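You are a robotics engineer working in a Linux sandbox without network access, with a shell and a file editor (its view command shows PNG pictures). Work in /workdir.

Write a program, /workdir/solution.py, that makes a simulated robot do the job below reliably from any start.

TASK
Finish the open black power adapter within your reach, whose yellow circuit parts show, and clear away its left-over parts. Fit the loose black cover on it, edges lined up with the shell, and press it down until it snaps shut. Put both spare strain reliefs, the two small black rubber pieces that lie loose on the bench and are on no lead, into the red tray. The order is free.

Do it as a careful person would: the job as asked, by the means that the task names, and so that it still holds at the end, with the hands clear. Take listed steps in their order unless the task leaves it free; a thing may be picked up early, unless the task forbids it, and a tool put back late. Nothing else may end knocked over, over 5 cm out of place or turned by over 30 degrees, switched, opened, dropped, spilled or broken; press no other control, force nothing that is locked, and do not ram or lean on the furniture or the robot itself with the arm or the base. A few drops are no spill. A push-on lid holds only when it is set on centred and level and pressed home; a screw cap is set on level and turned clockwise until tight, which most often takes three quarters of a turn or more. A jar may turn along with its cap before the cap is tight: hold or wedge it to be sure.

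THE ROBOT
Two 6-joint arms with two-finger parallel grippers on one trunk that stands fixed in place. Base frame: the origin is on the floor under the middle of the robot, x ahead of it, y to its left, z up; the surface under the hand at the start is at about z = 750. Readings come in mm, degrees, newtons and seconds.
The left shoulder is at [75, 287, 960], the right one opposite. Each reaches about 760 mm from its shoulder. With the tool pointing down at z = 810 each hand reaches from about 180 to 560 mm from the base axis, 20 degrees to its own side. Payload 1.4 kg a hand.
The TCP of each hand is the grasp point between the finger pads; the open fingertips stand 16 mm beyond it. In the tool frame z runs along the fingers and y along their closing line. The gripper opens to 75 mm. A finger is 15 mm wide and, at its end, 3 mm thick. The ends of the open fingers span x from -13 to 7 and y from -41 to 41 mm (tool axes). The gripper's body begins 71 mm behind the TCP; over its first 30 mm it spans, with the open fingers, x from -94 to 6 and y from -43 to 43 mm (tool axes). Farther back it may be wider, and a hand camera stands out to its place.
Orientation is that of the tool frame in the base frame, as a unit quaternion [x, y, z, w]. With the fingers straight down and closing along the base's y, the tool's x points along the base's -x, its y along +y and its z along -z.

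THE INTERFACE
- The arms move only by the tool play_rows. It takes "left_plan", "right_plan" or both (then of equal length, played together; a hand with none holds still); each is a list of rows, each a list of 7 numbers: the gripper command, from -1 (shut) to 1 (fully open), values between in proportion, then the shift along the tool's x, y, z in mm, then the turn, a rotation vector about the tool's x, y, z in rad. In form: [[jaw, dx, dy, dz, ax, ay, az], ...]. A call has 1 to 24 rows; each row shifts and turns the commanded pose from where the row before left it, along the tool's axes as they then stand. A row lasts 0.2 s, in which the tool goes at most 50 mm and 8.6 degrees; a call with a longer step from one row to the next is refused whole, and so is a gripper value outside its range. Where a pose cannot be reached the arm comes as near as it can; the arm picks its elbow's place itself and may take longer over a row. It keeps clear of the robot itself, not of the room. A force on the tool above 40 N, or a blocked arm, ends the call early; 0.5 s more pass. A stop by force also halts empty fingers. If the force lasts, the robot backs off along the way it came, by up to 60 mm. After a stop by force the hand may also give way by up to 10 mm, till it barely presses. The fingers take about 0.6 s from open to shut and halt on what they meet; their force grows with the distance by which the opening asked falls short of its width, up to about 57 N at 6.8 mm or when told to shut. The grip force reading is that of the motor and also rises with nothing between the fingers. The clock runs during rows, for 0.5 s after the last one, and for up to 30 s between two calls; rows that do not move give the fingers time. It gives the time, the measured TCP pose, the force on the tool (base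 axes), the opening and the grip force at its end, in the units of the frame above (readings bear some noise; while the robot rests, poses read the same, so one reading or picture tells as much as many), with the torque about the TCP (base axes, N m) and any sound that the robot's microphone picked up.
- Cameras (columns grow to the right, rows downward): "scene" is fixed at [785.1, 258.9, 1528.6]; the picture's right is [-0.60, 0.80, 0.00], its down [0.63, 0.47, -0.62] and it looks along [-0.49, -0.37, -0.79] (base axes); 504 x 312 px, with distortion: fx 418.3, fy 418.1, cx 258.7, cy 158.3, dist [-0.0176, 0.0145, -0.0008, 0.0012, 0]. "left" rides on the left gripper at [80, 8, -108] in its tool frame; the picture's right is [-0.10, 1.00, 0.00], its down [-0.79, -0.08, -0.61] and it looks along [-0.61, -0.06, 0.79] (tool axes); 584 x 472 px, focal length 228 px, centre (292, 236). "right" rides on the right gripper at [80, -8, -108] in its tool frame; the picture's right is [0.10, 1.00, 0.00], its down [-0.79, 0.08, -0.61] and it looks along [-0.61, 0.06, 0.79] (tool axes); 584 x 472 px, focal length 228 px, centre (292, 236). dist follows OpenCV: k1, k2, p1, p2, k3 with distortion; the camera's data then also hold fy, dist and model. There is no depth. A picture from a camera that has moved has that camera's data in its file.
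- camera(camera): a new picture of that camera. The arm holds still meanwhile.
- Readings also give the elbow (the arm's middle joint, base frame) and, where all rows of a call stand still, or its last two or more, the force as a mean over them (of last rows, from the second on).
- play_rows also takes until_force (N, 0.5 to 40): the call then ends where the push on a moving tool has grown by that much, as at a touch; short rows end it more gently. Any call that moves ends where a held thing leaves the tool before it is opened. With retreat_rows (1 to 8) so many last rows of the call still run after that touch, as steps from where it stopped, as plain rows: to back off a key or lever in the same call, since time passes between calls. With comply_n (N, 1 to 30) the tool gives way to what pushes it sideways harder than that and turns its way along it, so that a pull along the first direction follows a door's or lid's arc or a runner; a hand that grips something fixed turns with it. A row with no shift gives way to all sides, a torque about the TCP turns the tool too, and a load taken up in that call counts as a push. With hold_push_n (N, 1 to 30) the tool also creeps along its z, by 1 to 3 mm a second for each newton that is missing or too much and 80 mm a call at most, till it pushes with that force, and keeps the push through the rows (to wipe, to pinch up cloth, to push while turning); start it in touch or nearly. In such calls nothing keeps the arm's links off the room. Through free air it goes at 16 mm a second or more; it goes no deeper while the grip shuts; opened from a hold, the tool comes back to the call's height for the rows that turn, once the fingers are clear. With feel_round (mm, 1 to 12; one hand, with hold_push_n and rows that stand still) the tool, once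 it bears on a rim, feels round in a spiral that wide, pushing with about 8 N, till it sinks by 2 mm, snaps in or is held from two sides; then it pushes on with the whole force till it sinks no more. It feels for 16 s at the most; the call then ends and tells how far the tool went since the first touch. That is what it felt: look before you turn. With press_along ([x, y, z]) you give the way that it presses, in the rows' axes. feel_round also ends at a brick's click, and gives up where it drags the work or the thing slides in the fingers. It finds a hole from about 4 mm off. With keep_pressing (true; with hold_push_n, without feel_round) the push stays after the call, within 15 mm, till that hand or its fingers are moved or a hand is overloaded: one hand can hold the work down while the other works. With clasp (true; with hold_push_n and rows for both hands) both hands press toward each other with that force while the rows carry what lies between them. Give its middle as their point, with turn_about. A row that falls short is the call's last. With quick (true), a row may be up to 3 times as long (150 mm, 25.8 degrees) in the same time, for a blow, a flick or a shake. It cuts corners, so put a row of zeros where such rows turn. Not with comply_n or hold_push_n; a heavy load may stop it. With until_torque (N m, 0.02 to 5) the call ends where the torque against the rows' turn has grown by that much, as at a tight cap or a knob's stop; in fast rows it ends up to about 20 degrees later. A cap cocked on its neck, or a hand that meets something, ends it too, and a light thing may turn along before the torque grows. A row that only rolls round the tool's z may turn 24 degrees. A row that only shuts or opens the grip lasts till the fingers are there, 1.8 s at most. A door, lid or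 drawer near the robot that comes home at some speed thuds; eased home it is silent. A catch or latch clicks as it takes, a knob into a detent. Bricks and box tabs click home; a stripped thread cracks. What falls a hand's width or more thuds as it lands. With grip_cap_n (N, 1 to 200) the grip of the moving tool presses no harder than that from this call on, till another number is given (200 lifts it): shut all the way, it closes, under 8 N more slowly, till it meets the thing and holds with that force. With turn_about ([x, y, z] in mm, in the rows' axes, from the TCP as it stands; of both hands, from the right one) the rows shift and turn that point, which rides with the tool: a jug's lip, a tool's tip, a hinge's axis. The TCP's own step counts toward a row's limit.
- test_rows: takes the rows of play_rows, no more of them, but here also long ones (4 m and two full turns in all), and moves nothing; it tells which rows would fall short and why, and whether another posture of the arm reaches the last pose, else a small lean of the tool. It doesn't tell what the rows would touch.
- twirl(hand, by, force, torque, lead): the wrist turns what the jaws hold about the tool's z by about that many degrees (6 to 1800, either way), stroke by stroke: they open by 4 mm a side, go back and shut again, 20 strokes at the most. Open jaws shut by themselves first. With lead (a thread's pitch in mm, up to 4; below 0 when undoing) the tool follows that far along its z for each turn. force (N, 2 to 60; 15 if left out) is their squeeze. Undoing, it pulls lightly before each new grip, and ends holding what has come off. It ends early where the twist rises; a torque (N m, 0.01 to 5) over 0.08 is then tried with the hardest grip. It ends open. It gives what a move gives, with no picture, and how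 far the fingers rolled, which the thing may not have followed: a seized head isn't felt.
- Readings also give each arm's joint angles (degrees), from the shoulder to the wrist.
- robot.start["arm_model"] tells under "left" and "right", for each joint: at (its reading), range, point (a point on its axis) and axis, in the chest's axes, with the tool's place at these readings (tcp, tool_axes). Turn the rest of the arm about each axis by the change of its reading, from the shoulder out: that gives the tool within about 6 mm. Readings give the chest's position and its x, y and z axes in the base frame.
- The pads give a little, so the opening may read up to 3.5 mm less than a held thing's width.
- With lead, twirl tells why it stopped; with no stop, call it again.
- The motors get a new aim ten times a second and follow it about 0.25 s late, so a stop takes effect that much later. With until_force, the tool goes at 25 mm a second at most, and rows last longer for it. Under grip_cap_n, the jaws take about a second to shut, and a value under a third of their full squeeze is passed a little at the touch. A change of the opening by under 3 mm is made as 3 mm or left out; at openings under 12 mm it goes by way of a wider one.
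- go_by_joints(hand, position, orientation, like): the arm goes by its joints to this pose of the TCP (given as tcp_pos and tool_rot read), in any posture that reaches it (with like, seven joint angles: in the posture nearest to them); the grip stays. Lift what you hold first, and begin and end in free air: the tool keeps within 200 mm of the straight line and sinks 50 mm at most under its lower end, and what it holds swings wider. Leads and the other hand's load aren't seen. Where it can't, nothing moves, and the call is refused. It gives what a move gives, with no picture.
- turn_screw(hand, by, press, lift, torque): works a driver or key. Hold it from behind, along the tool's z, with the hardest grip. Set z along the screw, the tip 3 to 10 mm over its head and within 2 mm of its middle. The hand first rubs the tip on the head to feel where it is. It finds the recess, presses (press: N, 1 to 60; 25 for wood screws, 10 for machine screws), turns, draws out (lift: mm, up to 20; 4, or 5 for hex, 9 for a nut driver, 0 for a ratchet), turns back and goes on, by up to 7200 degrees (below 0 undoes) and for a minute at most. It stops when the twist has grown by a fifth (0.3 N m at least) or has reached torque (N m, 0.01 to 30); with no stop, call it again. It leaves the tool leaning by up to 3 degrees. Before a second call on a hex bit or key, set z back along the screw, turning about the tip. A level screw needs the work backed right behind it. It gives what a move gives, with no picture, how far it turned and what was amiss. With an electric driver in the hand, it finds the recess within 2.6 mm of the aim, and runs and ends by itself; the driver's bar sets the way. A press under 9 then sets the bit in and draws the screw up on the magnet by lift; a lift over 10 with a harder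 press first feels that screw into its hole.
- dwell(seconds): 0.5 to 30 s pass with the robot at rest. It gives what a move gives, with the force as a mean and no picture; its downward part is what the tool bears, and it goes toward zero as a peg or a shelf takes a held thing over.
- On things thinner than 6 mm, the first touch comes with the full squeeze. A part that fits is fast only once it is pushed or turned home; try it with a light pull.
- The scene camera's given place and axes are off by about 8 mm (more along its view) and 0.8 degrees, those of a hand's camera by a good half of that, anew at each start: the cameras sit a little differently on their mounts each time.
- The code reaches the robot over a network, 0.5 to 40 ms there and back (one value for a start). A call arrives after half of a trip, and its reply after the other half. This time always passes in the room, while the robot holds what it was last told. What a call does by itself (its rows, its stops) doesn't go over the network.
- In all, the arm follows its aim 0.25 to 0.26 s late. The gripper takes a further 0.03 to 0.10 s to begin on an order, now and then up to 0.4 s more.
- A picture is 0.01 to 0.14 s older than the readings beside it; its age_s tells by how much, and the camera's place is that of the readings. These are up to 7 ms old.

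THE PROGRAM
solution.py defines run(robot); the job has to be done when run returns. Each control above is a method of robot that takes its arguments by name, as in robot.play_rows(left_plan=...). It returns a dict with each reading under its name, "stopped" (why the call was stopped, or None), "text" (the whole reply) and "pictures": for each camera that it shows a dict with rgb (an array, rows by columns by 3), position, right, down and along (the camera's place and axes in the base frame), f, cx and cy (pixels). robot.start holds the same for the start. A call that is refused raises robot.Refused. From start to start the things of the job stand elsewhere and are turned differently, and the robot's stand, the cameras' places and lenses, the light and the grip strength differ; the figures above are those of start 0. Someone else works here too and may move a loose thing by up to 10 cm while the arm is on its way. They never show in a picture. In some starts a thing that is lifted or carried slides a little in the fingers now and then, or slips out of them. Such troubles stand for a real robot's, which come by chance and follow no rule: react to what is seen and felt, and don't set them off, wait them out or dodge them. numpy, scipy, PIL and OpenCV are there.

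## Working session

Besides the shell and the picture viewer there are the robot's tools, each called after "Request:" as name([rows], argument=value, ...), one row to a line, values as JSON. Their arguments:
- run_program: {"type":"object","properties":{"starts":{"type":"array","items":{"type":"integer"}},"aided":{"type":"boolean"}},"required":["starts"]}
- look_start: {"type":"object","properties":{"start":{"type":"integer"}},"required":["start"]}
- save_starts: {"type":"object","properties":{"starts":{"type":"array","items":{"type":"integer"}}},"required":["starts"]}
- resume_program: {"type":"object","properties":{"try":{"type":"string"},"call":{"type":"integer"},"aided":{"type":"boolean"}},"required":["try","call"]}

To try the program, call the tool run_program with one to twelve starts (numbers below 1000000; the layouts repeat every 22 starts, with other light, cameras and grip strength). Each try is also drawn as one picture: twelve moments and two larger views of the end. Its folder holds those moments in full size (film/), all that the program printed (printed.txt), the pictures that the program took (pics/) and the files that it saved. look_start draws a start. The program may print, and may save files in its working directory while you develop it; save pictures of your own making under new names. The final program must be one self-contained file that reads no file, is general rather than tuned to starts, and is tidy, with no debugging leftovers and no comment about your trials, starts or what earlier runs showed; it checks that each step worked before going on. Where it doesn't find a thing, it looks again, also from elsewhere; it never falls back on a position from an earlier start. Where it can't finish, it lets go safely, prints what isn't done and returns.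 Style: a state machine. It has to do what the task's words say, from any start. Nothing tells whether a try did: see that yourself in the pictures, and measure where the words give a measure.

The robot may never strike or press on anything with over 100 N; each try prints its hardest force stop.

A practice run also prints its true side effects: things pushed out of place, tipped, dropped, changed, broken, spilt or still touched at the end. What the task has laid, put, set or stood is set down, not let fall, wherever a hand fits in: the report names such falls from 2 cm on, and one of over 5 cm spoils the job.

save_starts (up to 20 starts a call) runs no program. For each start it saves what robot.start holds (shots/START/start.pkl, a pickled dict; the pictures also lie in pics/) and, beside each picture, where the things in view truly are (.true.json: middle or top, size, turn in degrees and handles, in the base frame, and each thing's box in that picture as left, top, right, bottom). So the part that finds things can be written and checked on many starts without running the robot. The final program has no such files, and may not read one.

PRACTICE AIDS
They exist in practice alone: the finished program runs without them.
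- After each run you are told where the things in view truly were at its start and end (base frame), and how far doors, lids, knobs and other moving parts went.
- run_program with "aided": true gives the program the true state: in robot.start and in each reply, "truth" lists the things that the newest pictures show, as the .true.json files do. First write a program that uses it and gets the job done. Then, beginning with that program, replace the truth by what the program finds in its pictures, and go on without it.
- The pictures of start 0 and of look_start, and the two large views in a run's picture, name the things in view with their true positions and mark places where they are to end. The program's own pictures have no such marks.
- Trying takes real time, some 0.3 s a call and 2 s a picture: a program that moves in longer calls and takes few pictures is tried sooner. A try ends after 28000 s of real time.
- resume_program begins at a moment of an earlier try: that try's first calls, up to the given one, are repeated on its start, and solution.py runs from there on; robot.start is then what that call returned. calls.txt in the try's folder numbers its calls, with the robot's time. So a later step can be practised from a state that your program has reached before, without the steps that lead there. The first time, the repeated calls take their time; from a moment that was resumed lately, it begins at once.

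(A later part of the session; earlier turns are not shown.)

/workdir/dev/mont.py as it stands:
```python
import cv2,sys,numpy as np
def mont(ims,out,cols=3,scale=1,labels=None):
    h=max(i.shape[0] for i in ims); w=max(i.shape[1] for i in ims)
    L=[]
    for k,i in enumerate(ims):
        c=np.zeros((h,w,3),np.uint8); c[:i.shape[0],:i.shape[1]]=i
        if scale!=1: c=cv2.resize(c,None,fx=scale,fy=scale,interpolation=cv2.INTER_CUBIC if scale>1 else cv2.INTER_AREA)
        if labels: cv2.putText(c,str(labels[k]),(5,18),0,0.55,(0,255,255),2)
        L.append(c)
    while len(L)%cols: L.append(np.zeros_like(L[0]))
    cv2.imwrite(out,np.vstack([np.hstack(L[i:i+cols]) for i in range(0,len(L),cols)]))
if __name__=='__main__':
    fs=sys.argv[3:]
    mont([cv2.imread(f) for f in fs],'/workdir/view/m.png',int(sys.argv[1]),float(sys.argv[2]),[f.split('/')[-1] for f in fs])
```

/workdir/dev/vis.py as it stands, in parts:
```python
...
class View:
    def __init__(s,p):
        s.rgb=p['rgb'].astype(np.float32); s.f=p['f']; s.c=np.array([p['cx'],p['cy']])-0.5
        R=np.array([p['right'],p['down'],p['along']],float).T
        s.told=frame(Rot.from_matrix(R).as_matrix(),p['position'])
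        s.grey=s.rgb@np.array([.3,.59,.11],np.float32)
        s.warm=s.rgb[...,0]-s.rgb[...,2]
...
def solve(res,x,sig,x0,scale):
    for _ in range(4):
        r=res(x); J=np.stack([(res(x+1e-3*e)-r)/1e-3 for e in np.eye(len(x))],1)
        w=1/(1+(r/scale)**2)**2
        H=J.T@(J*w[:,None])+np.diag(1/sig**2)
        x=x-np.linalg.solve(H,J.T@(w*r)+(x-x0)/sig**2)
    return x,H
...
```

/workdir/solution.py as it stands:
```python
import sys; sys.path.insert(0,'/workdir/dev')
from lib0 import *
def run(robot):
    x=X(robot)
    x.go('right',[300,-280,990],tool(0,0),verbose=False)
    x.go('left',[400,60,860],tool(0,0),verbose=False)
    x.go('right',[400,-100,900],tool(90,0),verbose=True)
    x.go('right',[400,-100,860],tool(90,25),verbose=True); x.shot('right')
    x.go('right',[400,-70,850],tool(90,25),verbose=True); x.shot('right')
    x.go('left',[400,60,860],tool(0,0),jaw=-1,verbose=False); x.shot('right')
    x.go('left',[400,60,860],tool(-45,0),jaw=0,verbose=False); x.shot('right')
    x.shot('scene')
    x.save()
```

```bash
mkdir -p /workdir/src; cd /workdir/src; cat > a_base.py <<'EOF'
"""Close the open power adapter and put both spare strain reliefs into the red tray.

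All geometry is reckoned in the bench frame: x runs across the bench, away from
the robot, from the middle of the groove; y runs along the bench; z is the
height over the floor. Lengths are in mm and angles in degrees.

The arms' readings are some way off the truth, so every picture is first placed
by the bench's long edges, and the fingertips in it tell where the hand is.
"""
import cv2
import numpy as np
from numpy.linalg import inv, norm
from scipy.spatial.transform import Rotation


# ---------------------------------------------------------------- geometry

def frame(rotation, position):
    pose = np.eye(4)
    pose[:3, :3] = rotation
    pose[:3, 3] = position
    return pose


def turn(rotvec):
    return Rotation.from_rotvec(rotvec, degrees=True).as_matrix()


def flat(x, y, z, yaw):
    """A level pose."""
    return frame(turn([0, 0, yaw]), [x, y, z])


def apply(pose, points):
    return np.asarray(points, float) @ pose[:3, :3].T + pose[:3, 3]


def nudged(pose, step):
    """The pose shifted by step[:3] and turned about its origin by step[3:]."""
    return frame(turn(step[3:]) @ pose[:3, :3], pose[:3, 3] + step[:3])


def raised(pose, height):
    return frame(pose[:3, :3], pose[:3, 3] + [0, 0, height])


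def between(a, b):
    """The step that nudges pose a into pose b."""
    rotation = Rotation.from_matrix(b[:3, :3] @ a[:3, :3].T)
    return np.r_[b[:3, 3] - a[:3, 3], rotation.as_rotvec(degrees=True)]


def yaw_of(pose):
    return np.degrees(np.arctan2(pose[1, 0], pose[0, 0]))


def tilt_of(pose):
    return np.degrees(np.arccos(min(abs(pose[2, 2]), 1.0)))


def wrapped(angle, period=360):
    return (angle + period / 2) % period - period / 2


def pointing(yaw, lean=0.0, roll=0.0):
    """Tool axes: fingers down, the camera looking toward yaw, the tips leant that way."""
    return turn([0, 0, yaw]) @ turn([roll, 0, 0]) @ turn([0, -lean, 0]) @ np.diag([-1.0, 1, -1])


def rounded_box(length, width, radius, rings):
    """Points of a box with round corners; rings are (height, inset) pairs."""
    points = []
    for height, inset in rings:
        for quarter, (sx, sy) in enumerate(((1, 1), (-1, 1), (-1, -1), (1, -1))):
            angle = np.linspace(0, np.pi / 2, 7) + quarter * np.pi / 2
            points.append(np.c_[sx * (length / 2 - radius) + (radius - inset) * np.cos(angle),
                                sy * (width / 2 - radius) + (radius - inset) * np.sin(angle),
                                np.full(7, height)])
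    return np.vstack(points)


def box(xs, ys, zs):
    return np.array([(x, y, z) for x in xs for y in ys for z in zs], float)


# ------------------------------------------------------------ known shapes

BENCH_Z, BOARD_Z, GROOVE_Z = 750.0, 756.0, 749.0
BENCH_EDGE, TRIM_EDGE, BOARDS_NEAR, GROOVE_HALF, BOARDS_FAR = -200.0, -170.0, -66.3, 13.15, 74.8
# The long edges of the wood: x, z and the side on which the wood lies.
BENCH_LINES = np.array([(TRIM_EDGE, BENCH_Z, 1), (BOARDS_NEAR, BOARD_Z, 1),
                        (-GROOVE_HALF, BOARD_Z, -1), (GROOVE_HALF, BOARD_Z, 1),
                        (BOARDS_FAR, BOARD_Z, -1)])

CASE_LENGTH, CASE_WIDTH = 104.0, 58.0
COVER_HEIGHT, SHELL_HEIGHT, PARTS_HEIGHT = 19.0, 17.0, 33.0
COVER = rounded_box(CASE_LENGTH, CASE_WIDTH, 6.2, [(0, 0), (15.5, 0), (17.3, 0.5), (18.5, 1.7), (19, 3.5)])
SHELL = rounded_box(CASE_LENGTH, CASE_WIDTH, 6.6, [(0, 2), (0.6, 0.6), (2, 0), (SHELL_HEIGHT, 0)])
OPEN_ADAPTER = rounded_box(CASE_LENGTH, CASE_WIDTH, 6, [(0, 0), (PARTS_HEIGHT, 0)])

FULL_OPENING, TIP_Z = 75.0, 16.0


def fingertip(opening, side):
    """The last 14 mm of a finger, in the tool frame."""
    return np.vstack([box((6, -4.6 - 0.8 * back), side * (opening / 2 + np.array([0, 2.6 + 0.18 * back])),
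                          [TIP_Z - back]) for back in (0, 14)])


def hand_parts(opening):
    """Convex parts that together enclose the hand, in the tool frame."""
    parts = [box((8, -94), (-opening / 2 - 30, opening / 2 + 30), (-66, -140)),
             box((8, -94), (-50, 50), (-68, -140))]
    for side in (1, -1):
        root = box((6, -75), side * (opening / 2 + np.array([0, 28])), [-66])
        parts.append(np.vstack([fingertip(opening, side), root]))
    return parts


def surface_height(x):
    x = np.asarray(x, float)
    height = np.where((x > BOARDS_NEAR) & (x < BOARDS_FAR), BOARD_Z, BENCH_Z)
    return np.where(abs(x) < GROOVE_HALF, GROOVE_Z, height)


EOF
cat > b_vision.py <<'EOF'
# ---------------------------------------------------------------- pictures

def sample(image, pixels):
    pixels = np.asarray(pixels, np.float32)
    grid = pixels.reshape(-1, pixels.shape[-2], 2)
    values = cv2.remap(image, grid[..., 0], grid[..., 1], cv2.INTER_LINEAR, borderMode=cv2.BORDER_REPLICATE)
    return values.reshape(pixels.shape[:-1] + image.shape[2:])


def disk(size):
    return cv2.getStructuringElement(cv2.MORPH_ELLIPSE, (size, size))


def ramp(value, low, high):
    return np.clip((value - low) / (high - low), 0, 1)


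def woodiness(rgb):
    r, g, b = np.moveaxis(rgb, -1, 0) + 1
    hue = (g - b) / np.maximum(r - b, 1)
    return ramp((r - b) / (r + b), 0.06, 0.14) * ramp(hue, 0.2, 0.3) * ramp(hue, 0.95, 0.85) * ramp(r, 50, 70)


class View:
    """A picture, the pose of its camera, and the pixels that the hand hides."""

    def __init__(self, picture):
        self.rgb = picture["rgb"].astype(np.float32)
        self.red = np.ascontiguousarray(self.rgb[..., 0])
        self.warmth = self.red - self.rgb[..., 2]
        self.focal = picture["f"]
        self.centre = np.array([picture["cx"], picture["cy"]]) - 0.5
        axes = np.array([picture["right"], picture["down"], picture["along"]], float).T
        self.pose = frame(Rotation.from_matrix(axes).as_matrix(), picture["position"])
        self.hidden = np.zeros(self.red.shape, np.uint8)

    def project(self, points, pose=None):
        pose = self.pose if pose is None else pose
        local = (points - pose[:3, 3]) @ pose[:3, :3]
        return self.focal * local[..., :2] / np.maximum(local[..., 2:], 1.0) + self.centre

    def rays(self, pixels):
        return np.c_[(pixels - self.centre) / self.focal, np.ones(len(pixels))] @ self.pose[:3, :3].T

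    def silhouette(self, points, margin=0):
        """Mask of a convex thing, grown by margin pixels."""
        mask = np.zeros_like(self.hidden)
        pixels = np.clip(self.project(points), -5000, 5000)
        cv2.fillConvexPoly(mask, cv2.convexHull(np.round(pixels).astype(np.int32)), 1)
        return cv2.dilate(mask, disk(2 * margin + 1)) if margin else mask

    def shows(self, pixels, also_hidden=0):
        rows, columns = self.hidden.shape
        u, v = np.moveaxis(np.round(np.clip(pixels, -9, 9999)).astype(int), -1, 0)
        inside = (u > 2) & (u < columns - 3) & (v > 2) & (v < rows - 3)
        hidden = self.hidden | also_hidden
        return inside & (hidden[np.clip(v, 0, rows - 1), np.clip(u, 0, columns - 1)] == 0)

    def downward_pixels(self):
        """A thin grid of the free pixels that look down, and their rays."""
        rows, columns = self.hidden.shape
        pixels = np.mgrid[6:columns:7, 6:rows:6].reshape(2, -1).T
        rays = self.rays(pixels)
        keep = self.shows(pixels) & (rays[:, 2] < -0.3 * norm(rays, axis=1))
        return pixels[keep], rays[keep]


class TopView:
    """A picture redrawn on a level plane, one pixel a mm; rows run along x."""

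    def __init__(self, view, height, xs=(BENCH_EDGE - 20, 330), half_length=380):
        self.origin = np.array([xs[0], round(view.pose[1, 3]) - half_length])
        x, y = np.mgrid[:int(xs[1] - xs[0]), :2 * half_length] + self.origin[:, None, None]
        self.x, self.y = x, y
        points = np.dstack([x, y, np.broadcast_to(height, x.shape)])
        self.pixels = view.project(points)
        rays = points - view.pose[:3, 3]
        self.valid = view.shows(self.pixels) & (rays[..., 2] < -0.3 * norm(rays, axis=2))
        self.rgb = sample(view.rgb, self.pixels)

    def blobs(self, mask):
        """The points (x, y) of each connected part of the mask, the largest first."""
        count, labels = cv2.connectedComponents((mask & self.valid).astype(np.uint8))
        cells = np.argwhere(labels)
        owner = labels[cells[:, 0], cells[:, 1]]
        return sorted((cells[owner == k] + self.origin for k in range(1, count)), key=len, reverse=True)


# ----------------------------------------------------------- model fitting

def search(score, spread, rounds=10, count=250):
    """The step, of about that spread, with the highest score (cross-entropy method)."""
    random = np.random.default_rng(0)
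    spread = np.asarray(spread, float)
    mean, shape = np.zeros(len(spread)), np.eye(len(spread))
    for _ in range(rounds):
        trials = random.multivariate_normal(mean, shape, count)
        best = trials[np.argsort(-score(trials * spread))[:count // 10]]
        shape = 0.7 * (best - mean).T @ (best - mean) / len(best) + 0.15 * shape
        mean = best.mean(axis=0)
    return mean * spread


def robust_fit(residuals, step, spread, scale):
    """Gauss-Newton on residuals in pixels, with a prior of that spread about zero."""
    free = np.flatnonzero(spread)
    prior = (1.5 / np.asarray(spread, float)[free]) ** 2
    step = np.array(step, float)
    for _ in range(4):
        error = residuals(step)
        slope = np.stack([residuals(step + 1e-3 * np.eye(len(step))[k]) - error for k in free], axis=1) / 1e-3
        weighted = slope.T / (1 + (error / scale) ** 2) ** 2
        step[free] -= np.linalg.solve(weighted @ slope + np.diag(prior), weighted @ error + prior * step[free])
    return step


def steepest_rise(image, pixels, normals, reach):
    """Where the image rises most along each normal, and by how much."""
    if not len(pixels):
        return pixels, np.zeros(0)
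    offsets = np.arange(-reach - 1.5, reach + 1.6, 0.5)
    lines = pixels[:, None] + offsets[:, None] * normals[:, None]
    across = (normals[:, ::-1] * [-1, 1])[:, None]
    profile = sum(sample(image, lines + k * across) for k in (-1, 0, 1)) / 3
    rise, offsets = profile[:, 4:] - profile[:, :-4], offsets[3:-3]
    peak = np.argmax(rise[:, 1:-1] * (1 - 0.3 * (offsets / reach) ** 2), axis=1)
    before, top, after = (rise[np.arange(len(peak)), peak + k] for k in range(3))
    shift = offsets[peak] + 0.5 * np.clip(0.5 * (before - after) / np.minimum(before - 2 * top + after, -1e-6), -1, 1)
    return pixels + shift[:, None] * normals, top


def outline(view, shape, pose, spacing=2.5):
    """Points of a convex shape that lie on its outline in the view, and the outward normals."""
    pixels = view.project(apply(pose, shape))
    first = cv2.convexHull(pixels.astype(np.float32), returnPoints=False)[:, 0]
    second = np.roll(first, -1)
    sides = pixels[second] - pixels[first]
    ends = np.r_[0, np.cumsum(norm(sides, axis=1))]
    places = np.arange(0, ends[-1], max(spacing, ends[-1] / 400))
    side = np.searchsorted(ends, places, "right") - 1
    length = np.diff(ends)[side, None]
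    share = (places - ends[side])[:, None] / length
    normals = sides[side, ::-1] * [1, -1] / length
    normals *= np.sign(np.sum(normals * (pixels[first[side]] - pixels.mean(axis=0))))
    return shape[first[side]] * (1 - share) + shape[second[side]] * share, normals


def align_outline(view, image, points, normals, pose, spread):
    """Coarse: the pose near the given one at which the image is brighter just outside the outline."""
    soft = cv2.GaussianBlur(image, (0, 0), 1.2)
    arms = points @ pose[:3, :3].T

    def contrast(steps):
        pixels = view.project(arms @ turn(steps[:, 3:]).transpose(0, 2, 1) + pose[:3, 3] + steps[:, None, :3])
        rise = sample(soft, pixels + 2 * normals) - sample(soft, pixels - 2 * normals)
        return np.clip(rise, -30, 70).mean(axis=1)

    return nudged(pose, search(contrast, spread))


def fit_shape(view, shape, pose, spread, coarse=None, hidden=0, image=None):
    """Fit a dark convex thing by its outline.

    Gives its pose and the share of its visible outline that lies on an edge.
    """
    image = view.red if image is None else image

    def visible_outline(at):
        points, normals = outline(view, shape, at)
        seen = view.shows(view.project(apply(at, points)), hidden)
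        return points[seen], normals[seen]

    if len(visible_outline(pose)[0]) < 12:
        return pose, 0.0
    if coarse is not None:
        pose = align_outline(view, image, *visible_outline(pose), pose, coarse)
    step = np.zeros(6)
    for reach in (4, 2.5, 2):
        points, normals = visible_outline(nudged(pose, step))
        edges, rise = steepest_rise(image, view.project(apply(nudged(pose, step), points)), normals, reach)
        clear = rise > 18
        if clear.sum() < 12:
            return pose, 0.0

        def residuals(trial):
            return np.sum((view.project(apply(nudged(pose, trial), points[clear])) - edges[clear]) * normals[clear], 1)

        step = robust_fit(residuals, step, spread, reach / 2.5)
    return nudged(pose, step), np.sum(abs(residuals(step)) < 1) / len(points)


# --------------------------------------------------------------- the bench

def wood_layout(x):
    """Weights for where the bench shows wood and where it does not."""
    return 1.0 * ((x > TRIM_EDGE) & (x < BOARDS_FAR)) - 2.5 * (abs(x) < GROOVE_HALF)


def find_bench(views):
    """The bench frame in the base frame, roughly, from pictures placed in the base frame."""
    spots, votes = [], []
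    for view in views:
        pixels, rays = view.downward_pixels()
        hits = view.pose[:2, 3] + rays[:, :2] * (BOARD_Z - view.pose[2, 3]) / rays[:, 2:]
        near = norm(hits, axis=1) < 800
        spots.append(hits[near])
        votes.append(woodiness(view.rgb[pixels[near, 1], pixels[near, 0]]) - 0.4)
    spots, votes = np.vstack(spots), np.concatenate(votes)
    bins = np.arange(-800, 801, 4)
    layout = wood_layout(np.arange(-200, 201, 4))
    fits = []
    for yaw in np.arange(-90, 90, 1.0):
        profile = np.histogram(spots @ turn([0, 0, yaw])[:2, 0], bins, weights=votes)[0]
        match = np.correlate(profile, layout, "same")
        fits.append((match.max(), yaw, bins[match.argmax()] + 2))
    _, yaw, distance = max(fits)
    return flat(0, 0, 0, yaw) @ flat(distance, 0, 0, 0)


def align_bench(view, tool, mount, spread):
    """Coarse: the tool pose near the given one at which the wood lies where it should."""
    view.pose = tool @ mount
    pixels, rays = view.downward_pixels()
    votes = woodiness(view.rgb[pixels[:, 1], pixels[:, 0]]) - 0.4
    lever = view.pose[:3, 3] - tool[:3, 3]

    def agreement(steps):
        turns = turn(steps[:, 3:])
        eyes = tool[:3, 3] + steps[:, :3] + turns @ lever
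        x = eyes[:, :1] + (BOARD_Z - 2 - eyes[:, 2:]) * (turns[:, 0] @ rays.T) / (turns[:, 2] @ rays.T)
        return wood_layout(x) @ votes - np.sum((steps / np.maximum(spread, 1e-9)) ** 2, axis=1)

    return nudged(tool, search(agreement, spread, rounds=12))


def bench_edges(view, reach):
    """Edge points for the bench's lines: line numbers, model points, pixels, normals; and how many were tried."""
    along = view.pose[1, 3] + 120 * np.sinh(np.linspace(-2, 2, 160))
    lines = np.repeat(np.arange(len(BENCH_LINES)), len(along))
    x, z, side = BENCH_LINES[lines].T
    points = np.c_[x, np.tile(along, len(BENCH_LINES)), z]
    pixels = view.project(points)
    normals = (view.project(points + [0, 1, 0]) - pixels)[:, ::-1] * [-1, 1]
    normals /= norm(normals, axis=1)[:, None] + 1e-9
    normals *= np.sign(np.sum(normals * (view.project(points + [1, 0, 0]) - pixels), axis=1) * side)[:, None]
    seen = view.shows(pixels) & (apply(inv(view.pose), points)[:, 2] > 20)
    # The boards' near edge is marked by their white face, which shows from the front alone.
    seen &= (x != BOARDS_NEAR) | (view.pose[0, 3] < BOARDS_NEAR - 30)
    edges, rise = steepest_rise(view.warmth, pixels[seen], normals[seen], reach)
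    clear = rise > 12
    return lines[seen][clear], points[seen][clear], edges[clear], normals[seen][clear], seen.sum()


def fit_bench(view, tool, mount, spread):
    """Fit the tool pose to the bench's edges; gives it and the share of them that agree."""
    step = np.zeros(6)
    for reach in (7, 4, 2, 2):
        view.pose = nudged(tool, step) @ mount
        lines, points, edges, normals, tried = bench_edges(view, reach)
        if len(lines) < 30:
            return tool, 0.0

        def residuals(trial):
            return np.sum((view.project(points, nudged(tool, trial) @ mount) - edges) * normals, axis=1)

        step = robust_fit(residuals, step, spread, reach / 2.5)
    agreeing = np.bincount(lines[abs(residuals(step)) < 0.8], minlength=len(BENCH_LINES))
    return nudged(tool, step), agreeing.sum() / tried if np.sum(agreeing >= 8) >= 3 else 0.0


def fit_mount(views, mount, opening):
    """The camera's true pose on the hand, from the fingertips in pictures at that opening."""
    view = views[0]
    # The fingers stay dark in all the pictures while what lies behind them changes.
    image = np.max([other.red for other in views], axis=0)
    kept, view.pose = view.pose, mount
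    tips = [outline(view, fingertip(opening, side), np.eye(4), 1.0) for side in (1, -1)]
    points, normals = (np.vstack(part) for part in zip(*tips))
    points, normals = points[points[:, 2] > 4], normals[points[:, 2] > 4]
    spread = np.array([5, 5, 5, 0, 0, 0])
    step = between(np.eye(4), align_outline(view, image, points, normals, np.eye(4), spread))
    for reach in (3, 2):
        edges, rise = steepest_rise(image, view.project(points + step[:3]), normals, reach)

        def residuals(trial):
            return np.sum((view.project(points + trial[:3]) - edges) * normals, axis=1) * (rise > 25)

        step = robust_fit(residuals, step, spread, reach / 2.5)
    good = (abs(residuals(step)) < 1) & (rise > 25)
    view.pose = kept
    support = min(good[points[:, 1] > 0].mean(), good[points[:, 1] < 0].mean())
    return frame(mount[:3, :3], mount[:3, 3] - step[:3]), support


EOF
cat > c_arm.py <<'EOF'
# ---------------------------------------------------------------- the arms

class Arm:
    """One arm with its hand and camera. Poses given to it are true poses in the bench frame."""

    JOINTS = [0, 1, 3, 4, 5, 6]
    PLAY = np.array([0.22, 0.7, 0.45, 0.35, 0.25, 0.25])     # how far friction holds each joint back
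    LEVER = np.array([9.0, 9.0, 5.0, 4.0, 3.0, 1.2])         # mm at the hand per degree
    ELBOW_BENT = 30.0                                        # beyond this the arm is too nearly straight

    def __init__(self, robot, side):
        self.robot, self.side = robot, side
        start = robot.start
        model = start["arm_model"][side]
        self.zero, self.limits, self.pivots, self.axes = (
            np.array(model[key], float)[self.JOINTS] for key in ("at", "range", "point", "axis"))
        self.axes /= norm(self.axes, axis=1)[:, None]
        self.zero_tool = frame(Rotation.from_matrix(np.transpose(model["tool_axes"])).as_matrix(), model["tcp"])
        self.chest = frame(Rotation.from_matrix(np.transpose(start["chest axes"])).as_matrix(),
                           start["chest position"])
        self.from_base = np.eye(4)
        self.error = np.zeros(6)          # from the pose that is read to the true one
        self.placed = False               # whether a picture has told that error yet
        self.jaw = 1.0
        self.note(start)
        self.aim = self.joints.copy()     # the joint angles that the motors are told
        self.nominal_mount = inv(self.read_pose) @ View(start["pictures"][side]).pose
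        self.mount = self.nominal_mount

    # Kinematics

    def forward(self, joints):
        """The pose that is read at these joint angles, and its slopes by them."""
        link = self.from_base @ self.chest
        pivots, axes = np.zeros((6, 3)), np.zeros((6, 3))
        for k, rotation in enumerate(turn(self.axes * (joints - self.zero)[:, None])):
            pivots[k], axes[k] = apply(link, self.pivots[k]), link[:3, :3] @ self.axes[k]
            link = link @ frame(rotation, self.pivots[k] - rotation @ self.pivots[k])
        pose = link @ self.zero_tool
        return pose, np.vstack([np.radians(np.cross(axes, pose[:3, 3] - pivots)).T, axes.T])

    def inverse(self, pose, joints):
        """Joint angles near the given ones at which that pose is read, and what is left over."""
        weight = np.array([1, 1, 1, 3, 3, 3.0])
        for _ in range(25):
            reached, slopes = self.forward(joints)
            miss, slopes = between(reached, pose) * weight, slopes * weight[:, None]
            if norm(miss) < 0.02:
                break
            step = np.linalg.solve(slopes.T @ slopes + 0.005 * np.eye(6), slopes.T @ miss)
            joints = np.clip(joints + step * min(1, 25 / max(abs(step).max(), 1e-9)), *self.limits.T)
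            joints[2] = max(joints[2], 16.0)
        return joints, norm(miss)

    def to_read(self, pose):
        return nudged(pose, -self.error)

    def joints_for(self, pose, spare=0.0):
        """Joint angles for a true pose, or None where it is not within easy reach."""
        joints, miss = self.inverse(self.to_read(pose), np.array([30.0, 50, 60, 50, 90, 0]))
        margin = np.minimum(joints - self.limits[:, 0], self.limits[:, 1] - joints).min()
        return joints if miss < 0.3 and joints[2] > self.ELBOW_BENT + spare and margin > 3 + spare / 2 else None

    # Readings

    def note(self, reply):
        self.reply = reply
        rotation = Rotation.from_quat(reply[self.side + "_tool_rot"]).as_matrix()
        self.read_pose = self.from_base @ frame(rotation, reply[self.side + "_tcp_pos"])
        self.joints = self.inverse(self.read_pose, np.array(reply[self.side + "_joint angles"])[self.JOINTS])[0]
        self.opening = reply[self.side + "_width"]
        self.force = self.from_base[:3, :3] @ reply[self.side + "_ft_force"]

    def use_bench(self, bench):
        self.from_base = inv(bench)
        self.note(self.reply)

    @property
    def pose(self):
        return nudged(self.read_pose, self.error)

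    # Motion

    def play(self, path, still=0, **options):
        """Send the aim through these joint angles; tells whether the arm went the whole way."""
        rows, last = [], self.forward(self.aim)[0]
        for joints in path:
            pose = self.forward(joints)[0]
            rows.append([self.jaw, *map(float, apply(inv(last), pose[:3, 3])),
                         *map(float, Rotation.from_matrix(last[:3, :3].T @ pose[:3, :3]).as_rotvec())])
            last = pose
        rows += [[self.jaw] + [0.0] * 6] * still
        for first in range(0, len(rows), 24):
            reply = self.robot.play_rows(**{self.side + "_plan": rows[first:first + 24]}, **options)
            self.note(reply)
            if reply["stopped"] or "out of reach" in reply["text"]:
                self.aim = self.joints.copy()
                return False
        if len(path):
            self.aim = path[-1]
        return True

    def path_to(self, goal, pace, straight=True):
        """Joint angles, a row apart, from the present aim to the goal."""
        start, end = self.forward(self.aim)[0], self.forward(goal)[0]
        way = between(start, end)
        swing = 0 if straight else np.max(abs(goal - self.aim) * self.LEVER)
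        count = int(max(norm(way[:3]), swing, norm(way[3:]) * 5) / pace) + 1
        path = []
        for share in np.arange(1, count) / count:
            joints = self.aim + share * (goal - self.aim)
            path.append(self.inverse(nudged(start, share * way), joints)[0] if straight else joints)
        return path + [goal]

    def move(self, pose, pace=20.0, straight=True, **options):
        """Go to the pose, aiming each joint past its goal by what friction will hold it back."""
        goal = self.inverse(self.to_read(pose), self.joints)[0] if straight else self.joints_for(pose, -8)
        if goal is None:
            return False
        lag = np.clip(self.aim - self.joints, -2.2 * self.PLAY, 2.2 * self.PLAY)
        self.aim = self.joints + lag
        way = np.sign(goal - self.joints) * (abs(goal - self.joints) * self.LEVER > 0.25)
        near = np.max(abs(goal - self.joints) * self.LEVER) < 15
        lead = np.where(way == 0, lag, way * np.maximum(self.PLAY, way * lag * near))
        return self.play(self.path_to(goal + lead, pace, straight), **options)

    def settle(self, pose, within=1.0, pace=20.0, tries=6):
        """Go to the pose and correct until the readings agree with it."""
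        for _ in range(tries):
            miss = between(self.pose, pose)
            if norm(miss[:3]) < within and norm(miss[3:]) < 0.5 * within:
                return True
            if not self.move(pose, pace):
                return False
        return norm(between(self.pose, pose)[:3]) < 3 * within

    def set_opening(self, opening, **options):
        self.jaw = float(np.clip(2 * opening / FULL_OPENING - 1, -1, 1))
        return self.play([], still=3, **options)

    # Sight

    def view_of(self, picture):
        view = View(picture)
        view.pose = self.mount
        for part in hand_parts(self.opening):
            view.hidden |= view.silhouette(part, 3 if self.mount is not self.nominal_mount else 12)
        view.pose = self.from_base @ View(picture).pose
        return view

    def place(self, view):
        """Place a view by the bench's edges, and learn from it how far the readings are off."""
        self.read_pose = view.pose @ inv(self.nominal_mount)
        self.joints = self.inverse(self.read_pose, self.joints)[0]
        near, wide = np.array([3, 0, 3, 1, 1, 1.0]), np.array([12, 0, 9, 3, 3, 3.0])
        fits = [fit_bench(view, self.pose, self.mount, near)] if self.placed else []
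        for spread in (near * 1.5, wide):
            if not fits or max(share for _, share in fits) < 0.55:
                fits.append(fit_bench(view, align_bench(view, self.pose, self.mount, spread), self.mount, spread))
        tool, share = max(fits, key=lambda fit: fit[1])
        view.placed = share > 0.35
        if view.placed:
            self.error, self.placed = between(self.read_pose, tool), True
        view.pose = self.pose @ self.mount
        return view

    def look(self):
        return self.place(self.view_of(self.robot.camera(camera=self.side)["pictures"][self.side]))


EOF
cat > ../dev/build.sh <<'EOF'
#!/bin/bash
# build.sh [tail file]
cd /workdir
cat src/[a-h]_*.py > dev/main.py
if [ -n "$1" ]; then cat dev/main.py dev/$1 dev/logtail.py > solution.py; else cp dev/main.py solution.py; fi
python3 -m py_compile solution.py && wc -l solution.py
EOF
chmod +x ../dev/build.sh
cat > ../dev/logtail.py <<'EOF'


# ---- development only
import pickle as _pickle, traceback as _tb
np.set_printoptions(precision=1, suppress=True, linewidth=200)
class _Logged:
    def __init__(self, robot):
        self._robot, self.start, self.Refused, self.log = robot, robot.start, robot.Refused, [("start", {}, robot.start)]
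    def __getattr__(self, name):
        def call(**kw):
            reply = getattr(self._robot, name)(**kw)
            self.log.append((name, kw, reply))
            extra = [l for l in reply["text"].split("\n") if not l.startswith(("left_", "right_", "chest", "clock", "left joints", "right joints", "taken"))]
            if extra: print("   #%d %s:" % (len(self.log) - 1, name), " | ".join(extra)[:300])
            return reply
        return call
_run = run
def run(robot):
    logged = _Logged(robot)
    try:
        _run(logged)
    except Exception:
        print(_tb.format_exc())
    finally:
        _pickle.dump(logged.log, open("log.pkl", "wb"))
EOF
cd ../dev; ./build.sh; cat > t1.py <<'EOF'
from main import *
import pickle,json,time,sys
np.set_printoptions(precision=1,suppress=True,linewidth=200)
class R: pass
for s in range(0,40):
    r=R(); r.start=pickle.load(open(f'../shots/{s}/start.pkl','rb')); t0=time.time()
    arms=[Arm(r,h) for h in ('left','right')]
    B=find_bench([a.view_of(r.start['pictures'][a.side]) for a in arms])
    ad=[t['centre'] for c in ('scene','left') for t in json.load(open(f'../shots/{s}/pics/000_{c}.true.json'))['things'] if t['name']=='closed power adapter'][0]
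    out=[]
    for a in arms:
        a.use_bench(B); v=a.place(a.view_of(r.start['pictures'][a.side])); m,sup=fit_mount([v],a.mount,a.opening)
        out+=[v.placed,a.error,round(fit_bench(v,a.pose,a.mount,np.array([3,0,3,1,1,1.]))[1],2),round(sup,2)]
    print(s,round(yaw_of(B)),round(apply(inv(B),ad)[0]),*out,round(time.time()-t0,1))
EOF
python3 t1.py
```

```text
589 solution.py
0 -47 -27 True [ 4.5  0.  -8.4  0.3 -0.4 -1.8] 0.77 0.76 True [ 5.8  0.   5.4 -3.3  1.2  1.2] 0.91 0.24 0.9
1 -45 -20 True [  6.2   0.  -10.7   2.4   0.9  -1.9] 0.84 0.11 True [-5.9  0.   1.8  3.4 -1.5  1.6] 0.77 0.55 0.7
2 -45 -2 True [-11.9   0.   -4.2   2.   -3.2   1.7] 0.74 0.64 True [-15.2   0.    1.7  -1.1  -2.1  -0.1] 0.79 0.64 0.6
3 -47 -23 True [-0.2  0.  -7.6  0.9  0.4 -2.5] 0.75 0.64 True [-0.7  0.   0.1 -1.8 -0.7 -0.3] 0.93 0.31 0.6
4 -47 -21 True [-4.4  0.  -6.2 -0.2 -0.  -1.4] 0.84 0.46 True [ 1.4  0.  -8.2 -3.1 -2.8 -4.1] 0.86 0.35 0.6
5 -39 -63 True [ 43.4   0.  -17.    2.2   0.8   6.5] 0.78 0.35 False [0. 0. 0. 0. 0. 0.] 0.0 0.44 0.9
6 -48 -29 True [-1.3  0.  -4.   0.6  0.1  0.7] 0.81 0.76 True [  6.7   0.  -10.6  -0.5  -2.   -3.7] 0.85 0.52 0.6
7 -49 -30 True [14.4  0.  -6.2  1.1 -1.9 -3.9] 0.58 0.51 True [-5.9  0.  -4.8  1.2 -1.2  1.2] 0.84 0.61 0.6
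8 -42 -10 True [-11.5   0.   -8.9   1.3  -0.2   1.6] 0.62 0.42 True [ 4.4  0.  -2.5  1.4  0.8 -0.3] 0.92 0.0 0.7
9 -45 -29 True [ 3.7  0.  -5.6  0.5  1.   2.6] 0.71 0.0 True [ 7.1  0.  -6.1 -0.1  0.3  0.1] 0.84 0.84 0.6
10 -45 -14 True [-0.3  0.  -1.5  1.2 -0.3  2. ] 0.65 0.0 True [-7.9  0.  -2.1 -1.3 -2.   0.4] 0.83 0.39 0.7
11 -44 -13 True [-1.   0.  -9.5  4.  -3.4  3.3] 0.82 0.57 True [-7.5  0.  -4.2  0.2 -0.4  2.2] 0.83 0.14 0.5
12 -44 -6 True [-19.5   0.   -2.4  -0.2   2.5   2.6] 0.79 0.42 True [-4.3  0.   2.  -1.7 -1.4  0.2] 0.93 0.0 0.5
13 -46 -24 True [-0.1  0.  -2.4 -1.9 -3.9 -1. ] 0.7 0.34 True [-1.   0.  -6.9 -0.9 -1.1 -0.2] 0.86 0.71 0.5
14 -44 -11 True [-8.9  0.  -7.6  1.5  1.3 -1.9] 0.81 0.35 True [-5.7  0.  -4.1  0.1 -1.8 -0.1] 0.97 0.0 0.5
15 -45 -10 True [-8.7  0.  -0.9  0.6 -1.8  0.2] 0.57 0.5 True [-6.7  0.  -6.8  0.6 -1.6  0.7] 0.9 0.0 0.5
16 -44 -6 True [-9.4  0.  -4.   2.2 -3.3  1.6] 0.84 0.76 True [-12.4   0.    0.   -2.2  -1.6   1.7] 0.97 0.07 0.6
17 -45 6 True [-23.1   0.  -19.   -0.3  -4.   -1.9] 0.68 0.52 True [-10.1   0.    2.   -5.6  -2.2  -3. ] 0.73 0.46 0.7
18 -47 -15 True [-2.2  0.  -9.7  0.2 -1.7 -0.1] 0.83 0.56 True [-9.8  0.   1.  -2.2 -2.5 -0.5] 0.87 0.07 0.5
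19 -46 -15 True [-6.9  0.  -5.5  1.6 -4.3 -2.6] 0.8 0.85 True [-4.6  0.  -1.1 -2.1 -1.  -0.1] 0.93 0.0 0.6
20 -45 -20 True [-2.5  0.  -6.3  0.8 -0.7 -2.4] 0.84 0.38 True [-0.7  0.  -3.3 -0.3 -1.3  0.6] 0.85 0.48 0.6
21 -46 -17 True [-1.6  0.  -9.8  1.   2.1 -2.2] 0.65 0.56 True [ 3.   0.  -5.7 -2.3 -0.7 -3.2] 0.87 0.04 0.6
22 -48 -36 True [13.8  0.  -9.9  0.9 -0.9 -3. ] 0.71 0.57 True [ 2.1  0.   0.3 -4.7  0.7  0.3] 0.85 0.0 0.6
23 -45 -24 True [ 5.7  0.  -5.9  2.3 -0.5 -2.1] 0.71 0.35 True [-2.3  0.   1.   2.8 -1.   1.5] 0.7 1.0 0.6
24 -45 2 True [-17.7   0.   -4.3   2.4  -3.4   1.9] 0.85 0.51 True [-15.8   0.    7.4  -2.   -1.7  -0.6] 0.73 0.61 0.6
25 -47 -27 True [ 2.7  0.  -8.4  0.8 -0.1 -2.6] 0.85 0.76 True [ 0.   0.   0.4 -1.7 -0.6  0.4] 0.9 0.07 0.6
26 -46 -19 True [  1.    0.  -13.7   0.3   0.3  -0. ] 0.88 0.77 True [-1.5  0.  -4.4 -3.2 -2.5 -4. ] 0.83 0.04 0.6
27 -48 -25 True [  2.2   0.  -11.7   1.4   1.5  -2.8] 0.86 0.48 True [-13.2   0.   -2.8   3.8  -3.3   0.5] 0.89 0.41 0.6
28 -45 -12 True [ -8.    0.  -10.7  -0.3  -0.    3.7] 0.8 0.4 True [-6.4  0.   2.3 -0.5 -1.6 -0.8] 0.85 0.52 0.6
29 -49 -26 True [-0.8  0.  -5.4  1.2 -2.3 -3.3] 0.78 0.59 True [ -5.2   0.  -10.6   0.9  -2.3   1. ] 0.84 0.93 0.6
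30 -41 -12 True [ -0.5   0.  -11.9   1.5  -3.3   3.6] 0.85 0.58 True [ 1.5  0.  -6.2  0.9  0.4  0.9] 0.98 0.0 0.6
31 -45 -17 True [-5.9  0.  -7.3  0.1  1.5  2.4] 0.66 0.16 True [ 4.8  0.  -1.  -0.6  0.5 -0.1] 0.86 0.93 0.6
32 -45 -6 True [-5.5  0.  -7.2  0.7 -2.9  3. ] 0.65 0.64 True [-8.7  0.  -0.9 -1.4 -1.6 -0.2] 0.89 0.04 0.6
33 -44 -13 True [-4.8  0.  -3.2  3.4 -3.5  4.1] 0.82 0.36 True [-4.9  0.   0.4  1.3 -0.6  1.8] 0.93 0.02 0.6
34 -49 -38 True [  7.    0.  -10.3  -0.5   2.1  -2.3] 0.86 0.6 True [ 1.3  0.  -2.9 -2.1 -1.7 -4. ] 0.97 0.0 0.6
35 -46 -20 True [-1.3  0.  -1.7 -1.4 -5.  -0.9] 0.72 0.27 True [-9.1  0.   7.5 -1.5 -1.2  0.1] 0.85 0.89 0.6
36 -45 -12 True [-15.    0.   -7.2   1.1   1.6  -2.2] 0.8 0.54 True [-3.   0.  -5.9  0.1 -1.7 -1.3] 0.95 0.0 0.6
37 -46 -17 True [-1.2  0.  -2.8  0.2 -0.  -0.8] 0.68 0.04 True [-7.3  0.   3.2  0.5 -1.5 -0.5] 0.79 0.64 0.6
38 -44 -2 True [-11.8   0.   -5.    2.1  -3.4   1.8] 0.86 0.62 True [-12.3   0.    0.7  -1.9  -2.    1.1] 0.97 0.0 0.6
39 -45 2 True [-17.7   0.    0.1  -0.3  -2.4  -2.3] 0.61 0.52 True [-5.7  0.  -4.  -5.2 -2.  -2.6] 0.74 0.5 0.6
```

```bash
cd /workdir/dev; cat > off.py <<'EOF'
from main import *
import pickle,json,time,sys
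from mont import mont
np.set_printoptions(precision=1,suppress=True,linewidth=200)
class R: pass
def start_views(s):
    r=R(); r.start=pickle.load(open(f'../shots/{s}/start.pkl','rb'))
    arms=[Arm(r,h) for h in ('left','right')]
    B=flat(0,0,0,-45); T=[t for c in ('scene','left','right') for t in json.load(open(f'../shots/{s}/pics/000_{c}.true.json'))['things']]
    ad=[t['centre'] for t in T if t['name']=='closed power adapter'][0]
    B=B@flat(apply(inv(B),ad)[0]+16.2,0,0,0)
    for a in arms: a.use_bench(B)
    return B,T,[a.place(a.view_of(r.start['pictures'][a.side])) for a in arms]
def old_views(run):
    L=pickle.load(open(f'../runs/{run}/log.pkl','rb')); r=R(); r.start=L[0][2]
    arms={h:Arm(r,h) for h in ('left','right')}; T=r.start['truth']
    B=flat(0,0,0,-45); ad=[t['centre'] for t in T if t['name']=='closed power adapter'][0]
    B=B@flat(apply(inv(B),ad)[0]+16.2,0,0,0)
    for a in arms.values(): a.use_bench(B)
    out=[]
    for t,k,rep in L:
        if t=='shot':
            a=arms[k[0]]; a.note(rep); v=a.place(a.view_of(rep['pictures'][k[0]])); v.tag=k; v.error=a.error; out.append(v)
    return B,T,out
def bgr(x): return np.clip(x,0,255).astype(np.uint8)[:,:,::-1].copy()
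EOF
cat > t2.py <<'EOF'
from off import *
ims=[]
for s in range(0,40,2):
    B,T,(v,w)=start_views(s)
    ad=apply(inv(B),[t['centre'] for t in T if t['name']=='closed power adapter'][0])
    for u in (v,w):
        tv=TopView(u,756); b=tv.valid&(((tv.x>-60)&(tv.x<-20))|((tv.x>20)&(tv.x<70)))
        print(s,np.median(tv.rgb[b],0),end=' ')
    if s%4==2: print()
    tv=TopView(v,786); c=(ad[:2]-tv.origin).astype(int)
    im=tv.rgb*np.where(tv.valid,1,.5)[...,None]
    ims.append(bgr(im[c[0]-80:c[0]+80,max(0,c[1]-60):c[1]+160]))
B,T,V=old_views('005_start12')
print([(i,v.placed) for i,v in enumerate(V) if not v.placed])
ad=apply(inv(B),[t['centre'] for t in T if t['name']=='closed power adapter'][0])
for i in (0,5,11,14,16):
    v=V[i]; p,sup=fit_shape(v,SHELL,flat(ad[0],ad[1],756,2),[5,5,0,0,0,3],coarse=[4,8,0,0,0,2]); print(i,p[:3,3],yaw_of(p),sup,v.error)
    x,y=np.mgrid[-53:53:.667,-73:73:.667]; im=bgr(sample(v.rgb,v.project(apply(p,np.dstack([x,y,0*x+30])))))
    for k in range(-40,41,20): cv2.line(im,(0,int((k+53)*1.5)),(50,int((k+53)*1.5)),(255,0,255)); cv2.line(im,(int((k+73)*1.5),0),(int((k+73)*1.5),8),(255,0,255))
    ims.append(im)
mont(ims,'../view/m.png',5,1.5)
EOF
python3 t2.py
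```

```text
0 [156.8 122.2  75. ] 0 [175.7 140.9  92.5] 2 [164.5 127.7  73.1] 2 [179.2 141.1  83.5] 
4 [191.1 149.5  90.3] 4 [190.1 151.4  93.7] 6 [157.1 119.1  70.3] 6 [135.2 106.3  64.3] 
8 [153.7 116.4  65.7] 8 [175.3 131.1  77.4] 10 [156.2 116.7  68.9] 10 [189.9 145.7  88.9] 
12 [211.5 159.2  96.6] 12 [187.2 142.1  83.4] 14 [191.8 155.2  94.1] 14 [157.7 120.   71.6] 
16 [161.6 114.6  63.9] 16 [143.5 112.3  70. ] 18 [145.2 112.9  67.3] 18 [155.5 122.   77.5] 
20 [197.6 154.2  92.8] 20 [203.5 147.7  88. ] 22 [183.4 137.8  82. ] 22 [155.1 116.8  75.2] 
24 [164.5 131.5  80.8] 24 [153.  121.1  73.2] 26 [187.3 133.1  72.1] 26 [167.9 121.2  68. ] 
28 [155.3 116.1  68.9] 28 [176.4 131.5  81.7] 30 [207.6 154.7  89.6] 30 [175.7 135.3  82.5] 
32 [175.  133.4  79.9] 32 [166.1 126.2  76.6] 34 [158.  117.7  67.5] 34 [159.6 119.3  70.9] 
36 [173.1 135.6  84.1] 36 [194.8 150.8  97. ] 38 [200.3 153.6  89.4] 38 [192.9 148.5  90. ] 
[]
0 [-15.9 353.3 756. ] 4.258506667167053 0.6025641025641025 [-13.4   0.   -1.3  -0.6   1.4   1.9]
5 [-17.2 346.4 756. ] -0.40303685560891167 0.4868421052631579 [-12.5   0.   -0.   -1.1   2.6   2.1]
11 [-16.5 347.2 756. ] 1.87606391155953 0.5345911949685535 [-13.    0.   -7.6  -1.7   3.2   1.8]
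14 [-15.8 344.9 756. ] 2.67907479059833 0.5740740740740741 [-13.8   0.   -4.1  -0.6   3.    2. ]
16 [-16.1 354.6 756. ] 2.4865511842565486 0.647887323943662 [ 1.7  0.   0.1 -2.1 -1.9 -1. ]
```

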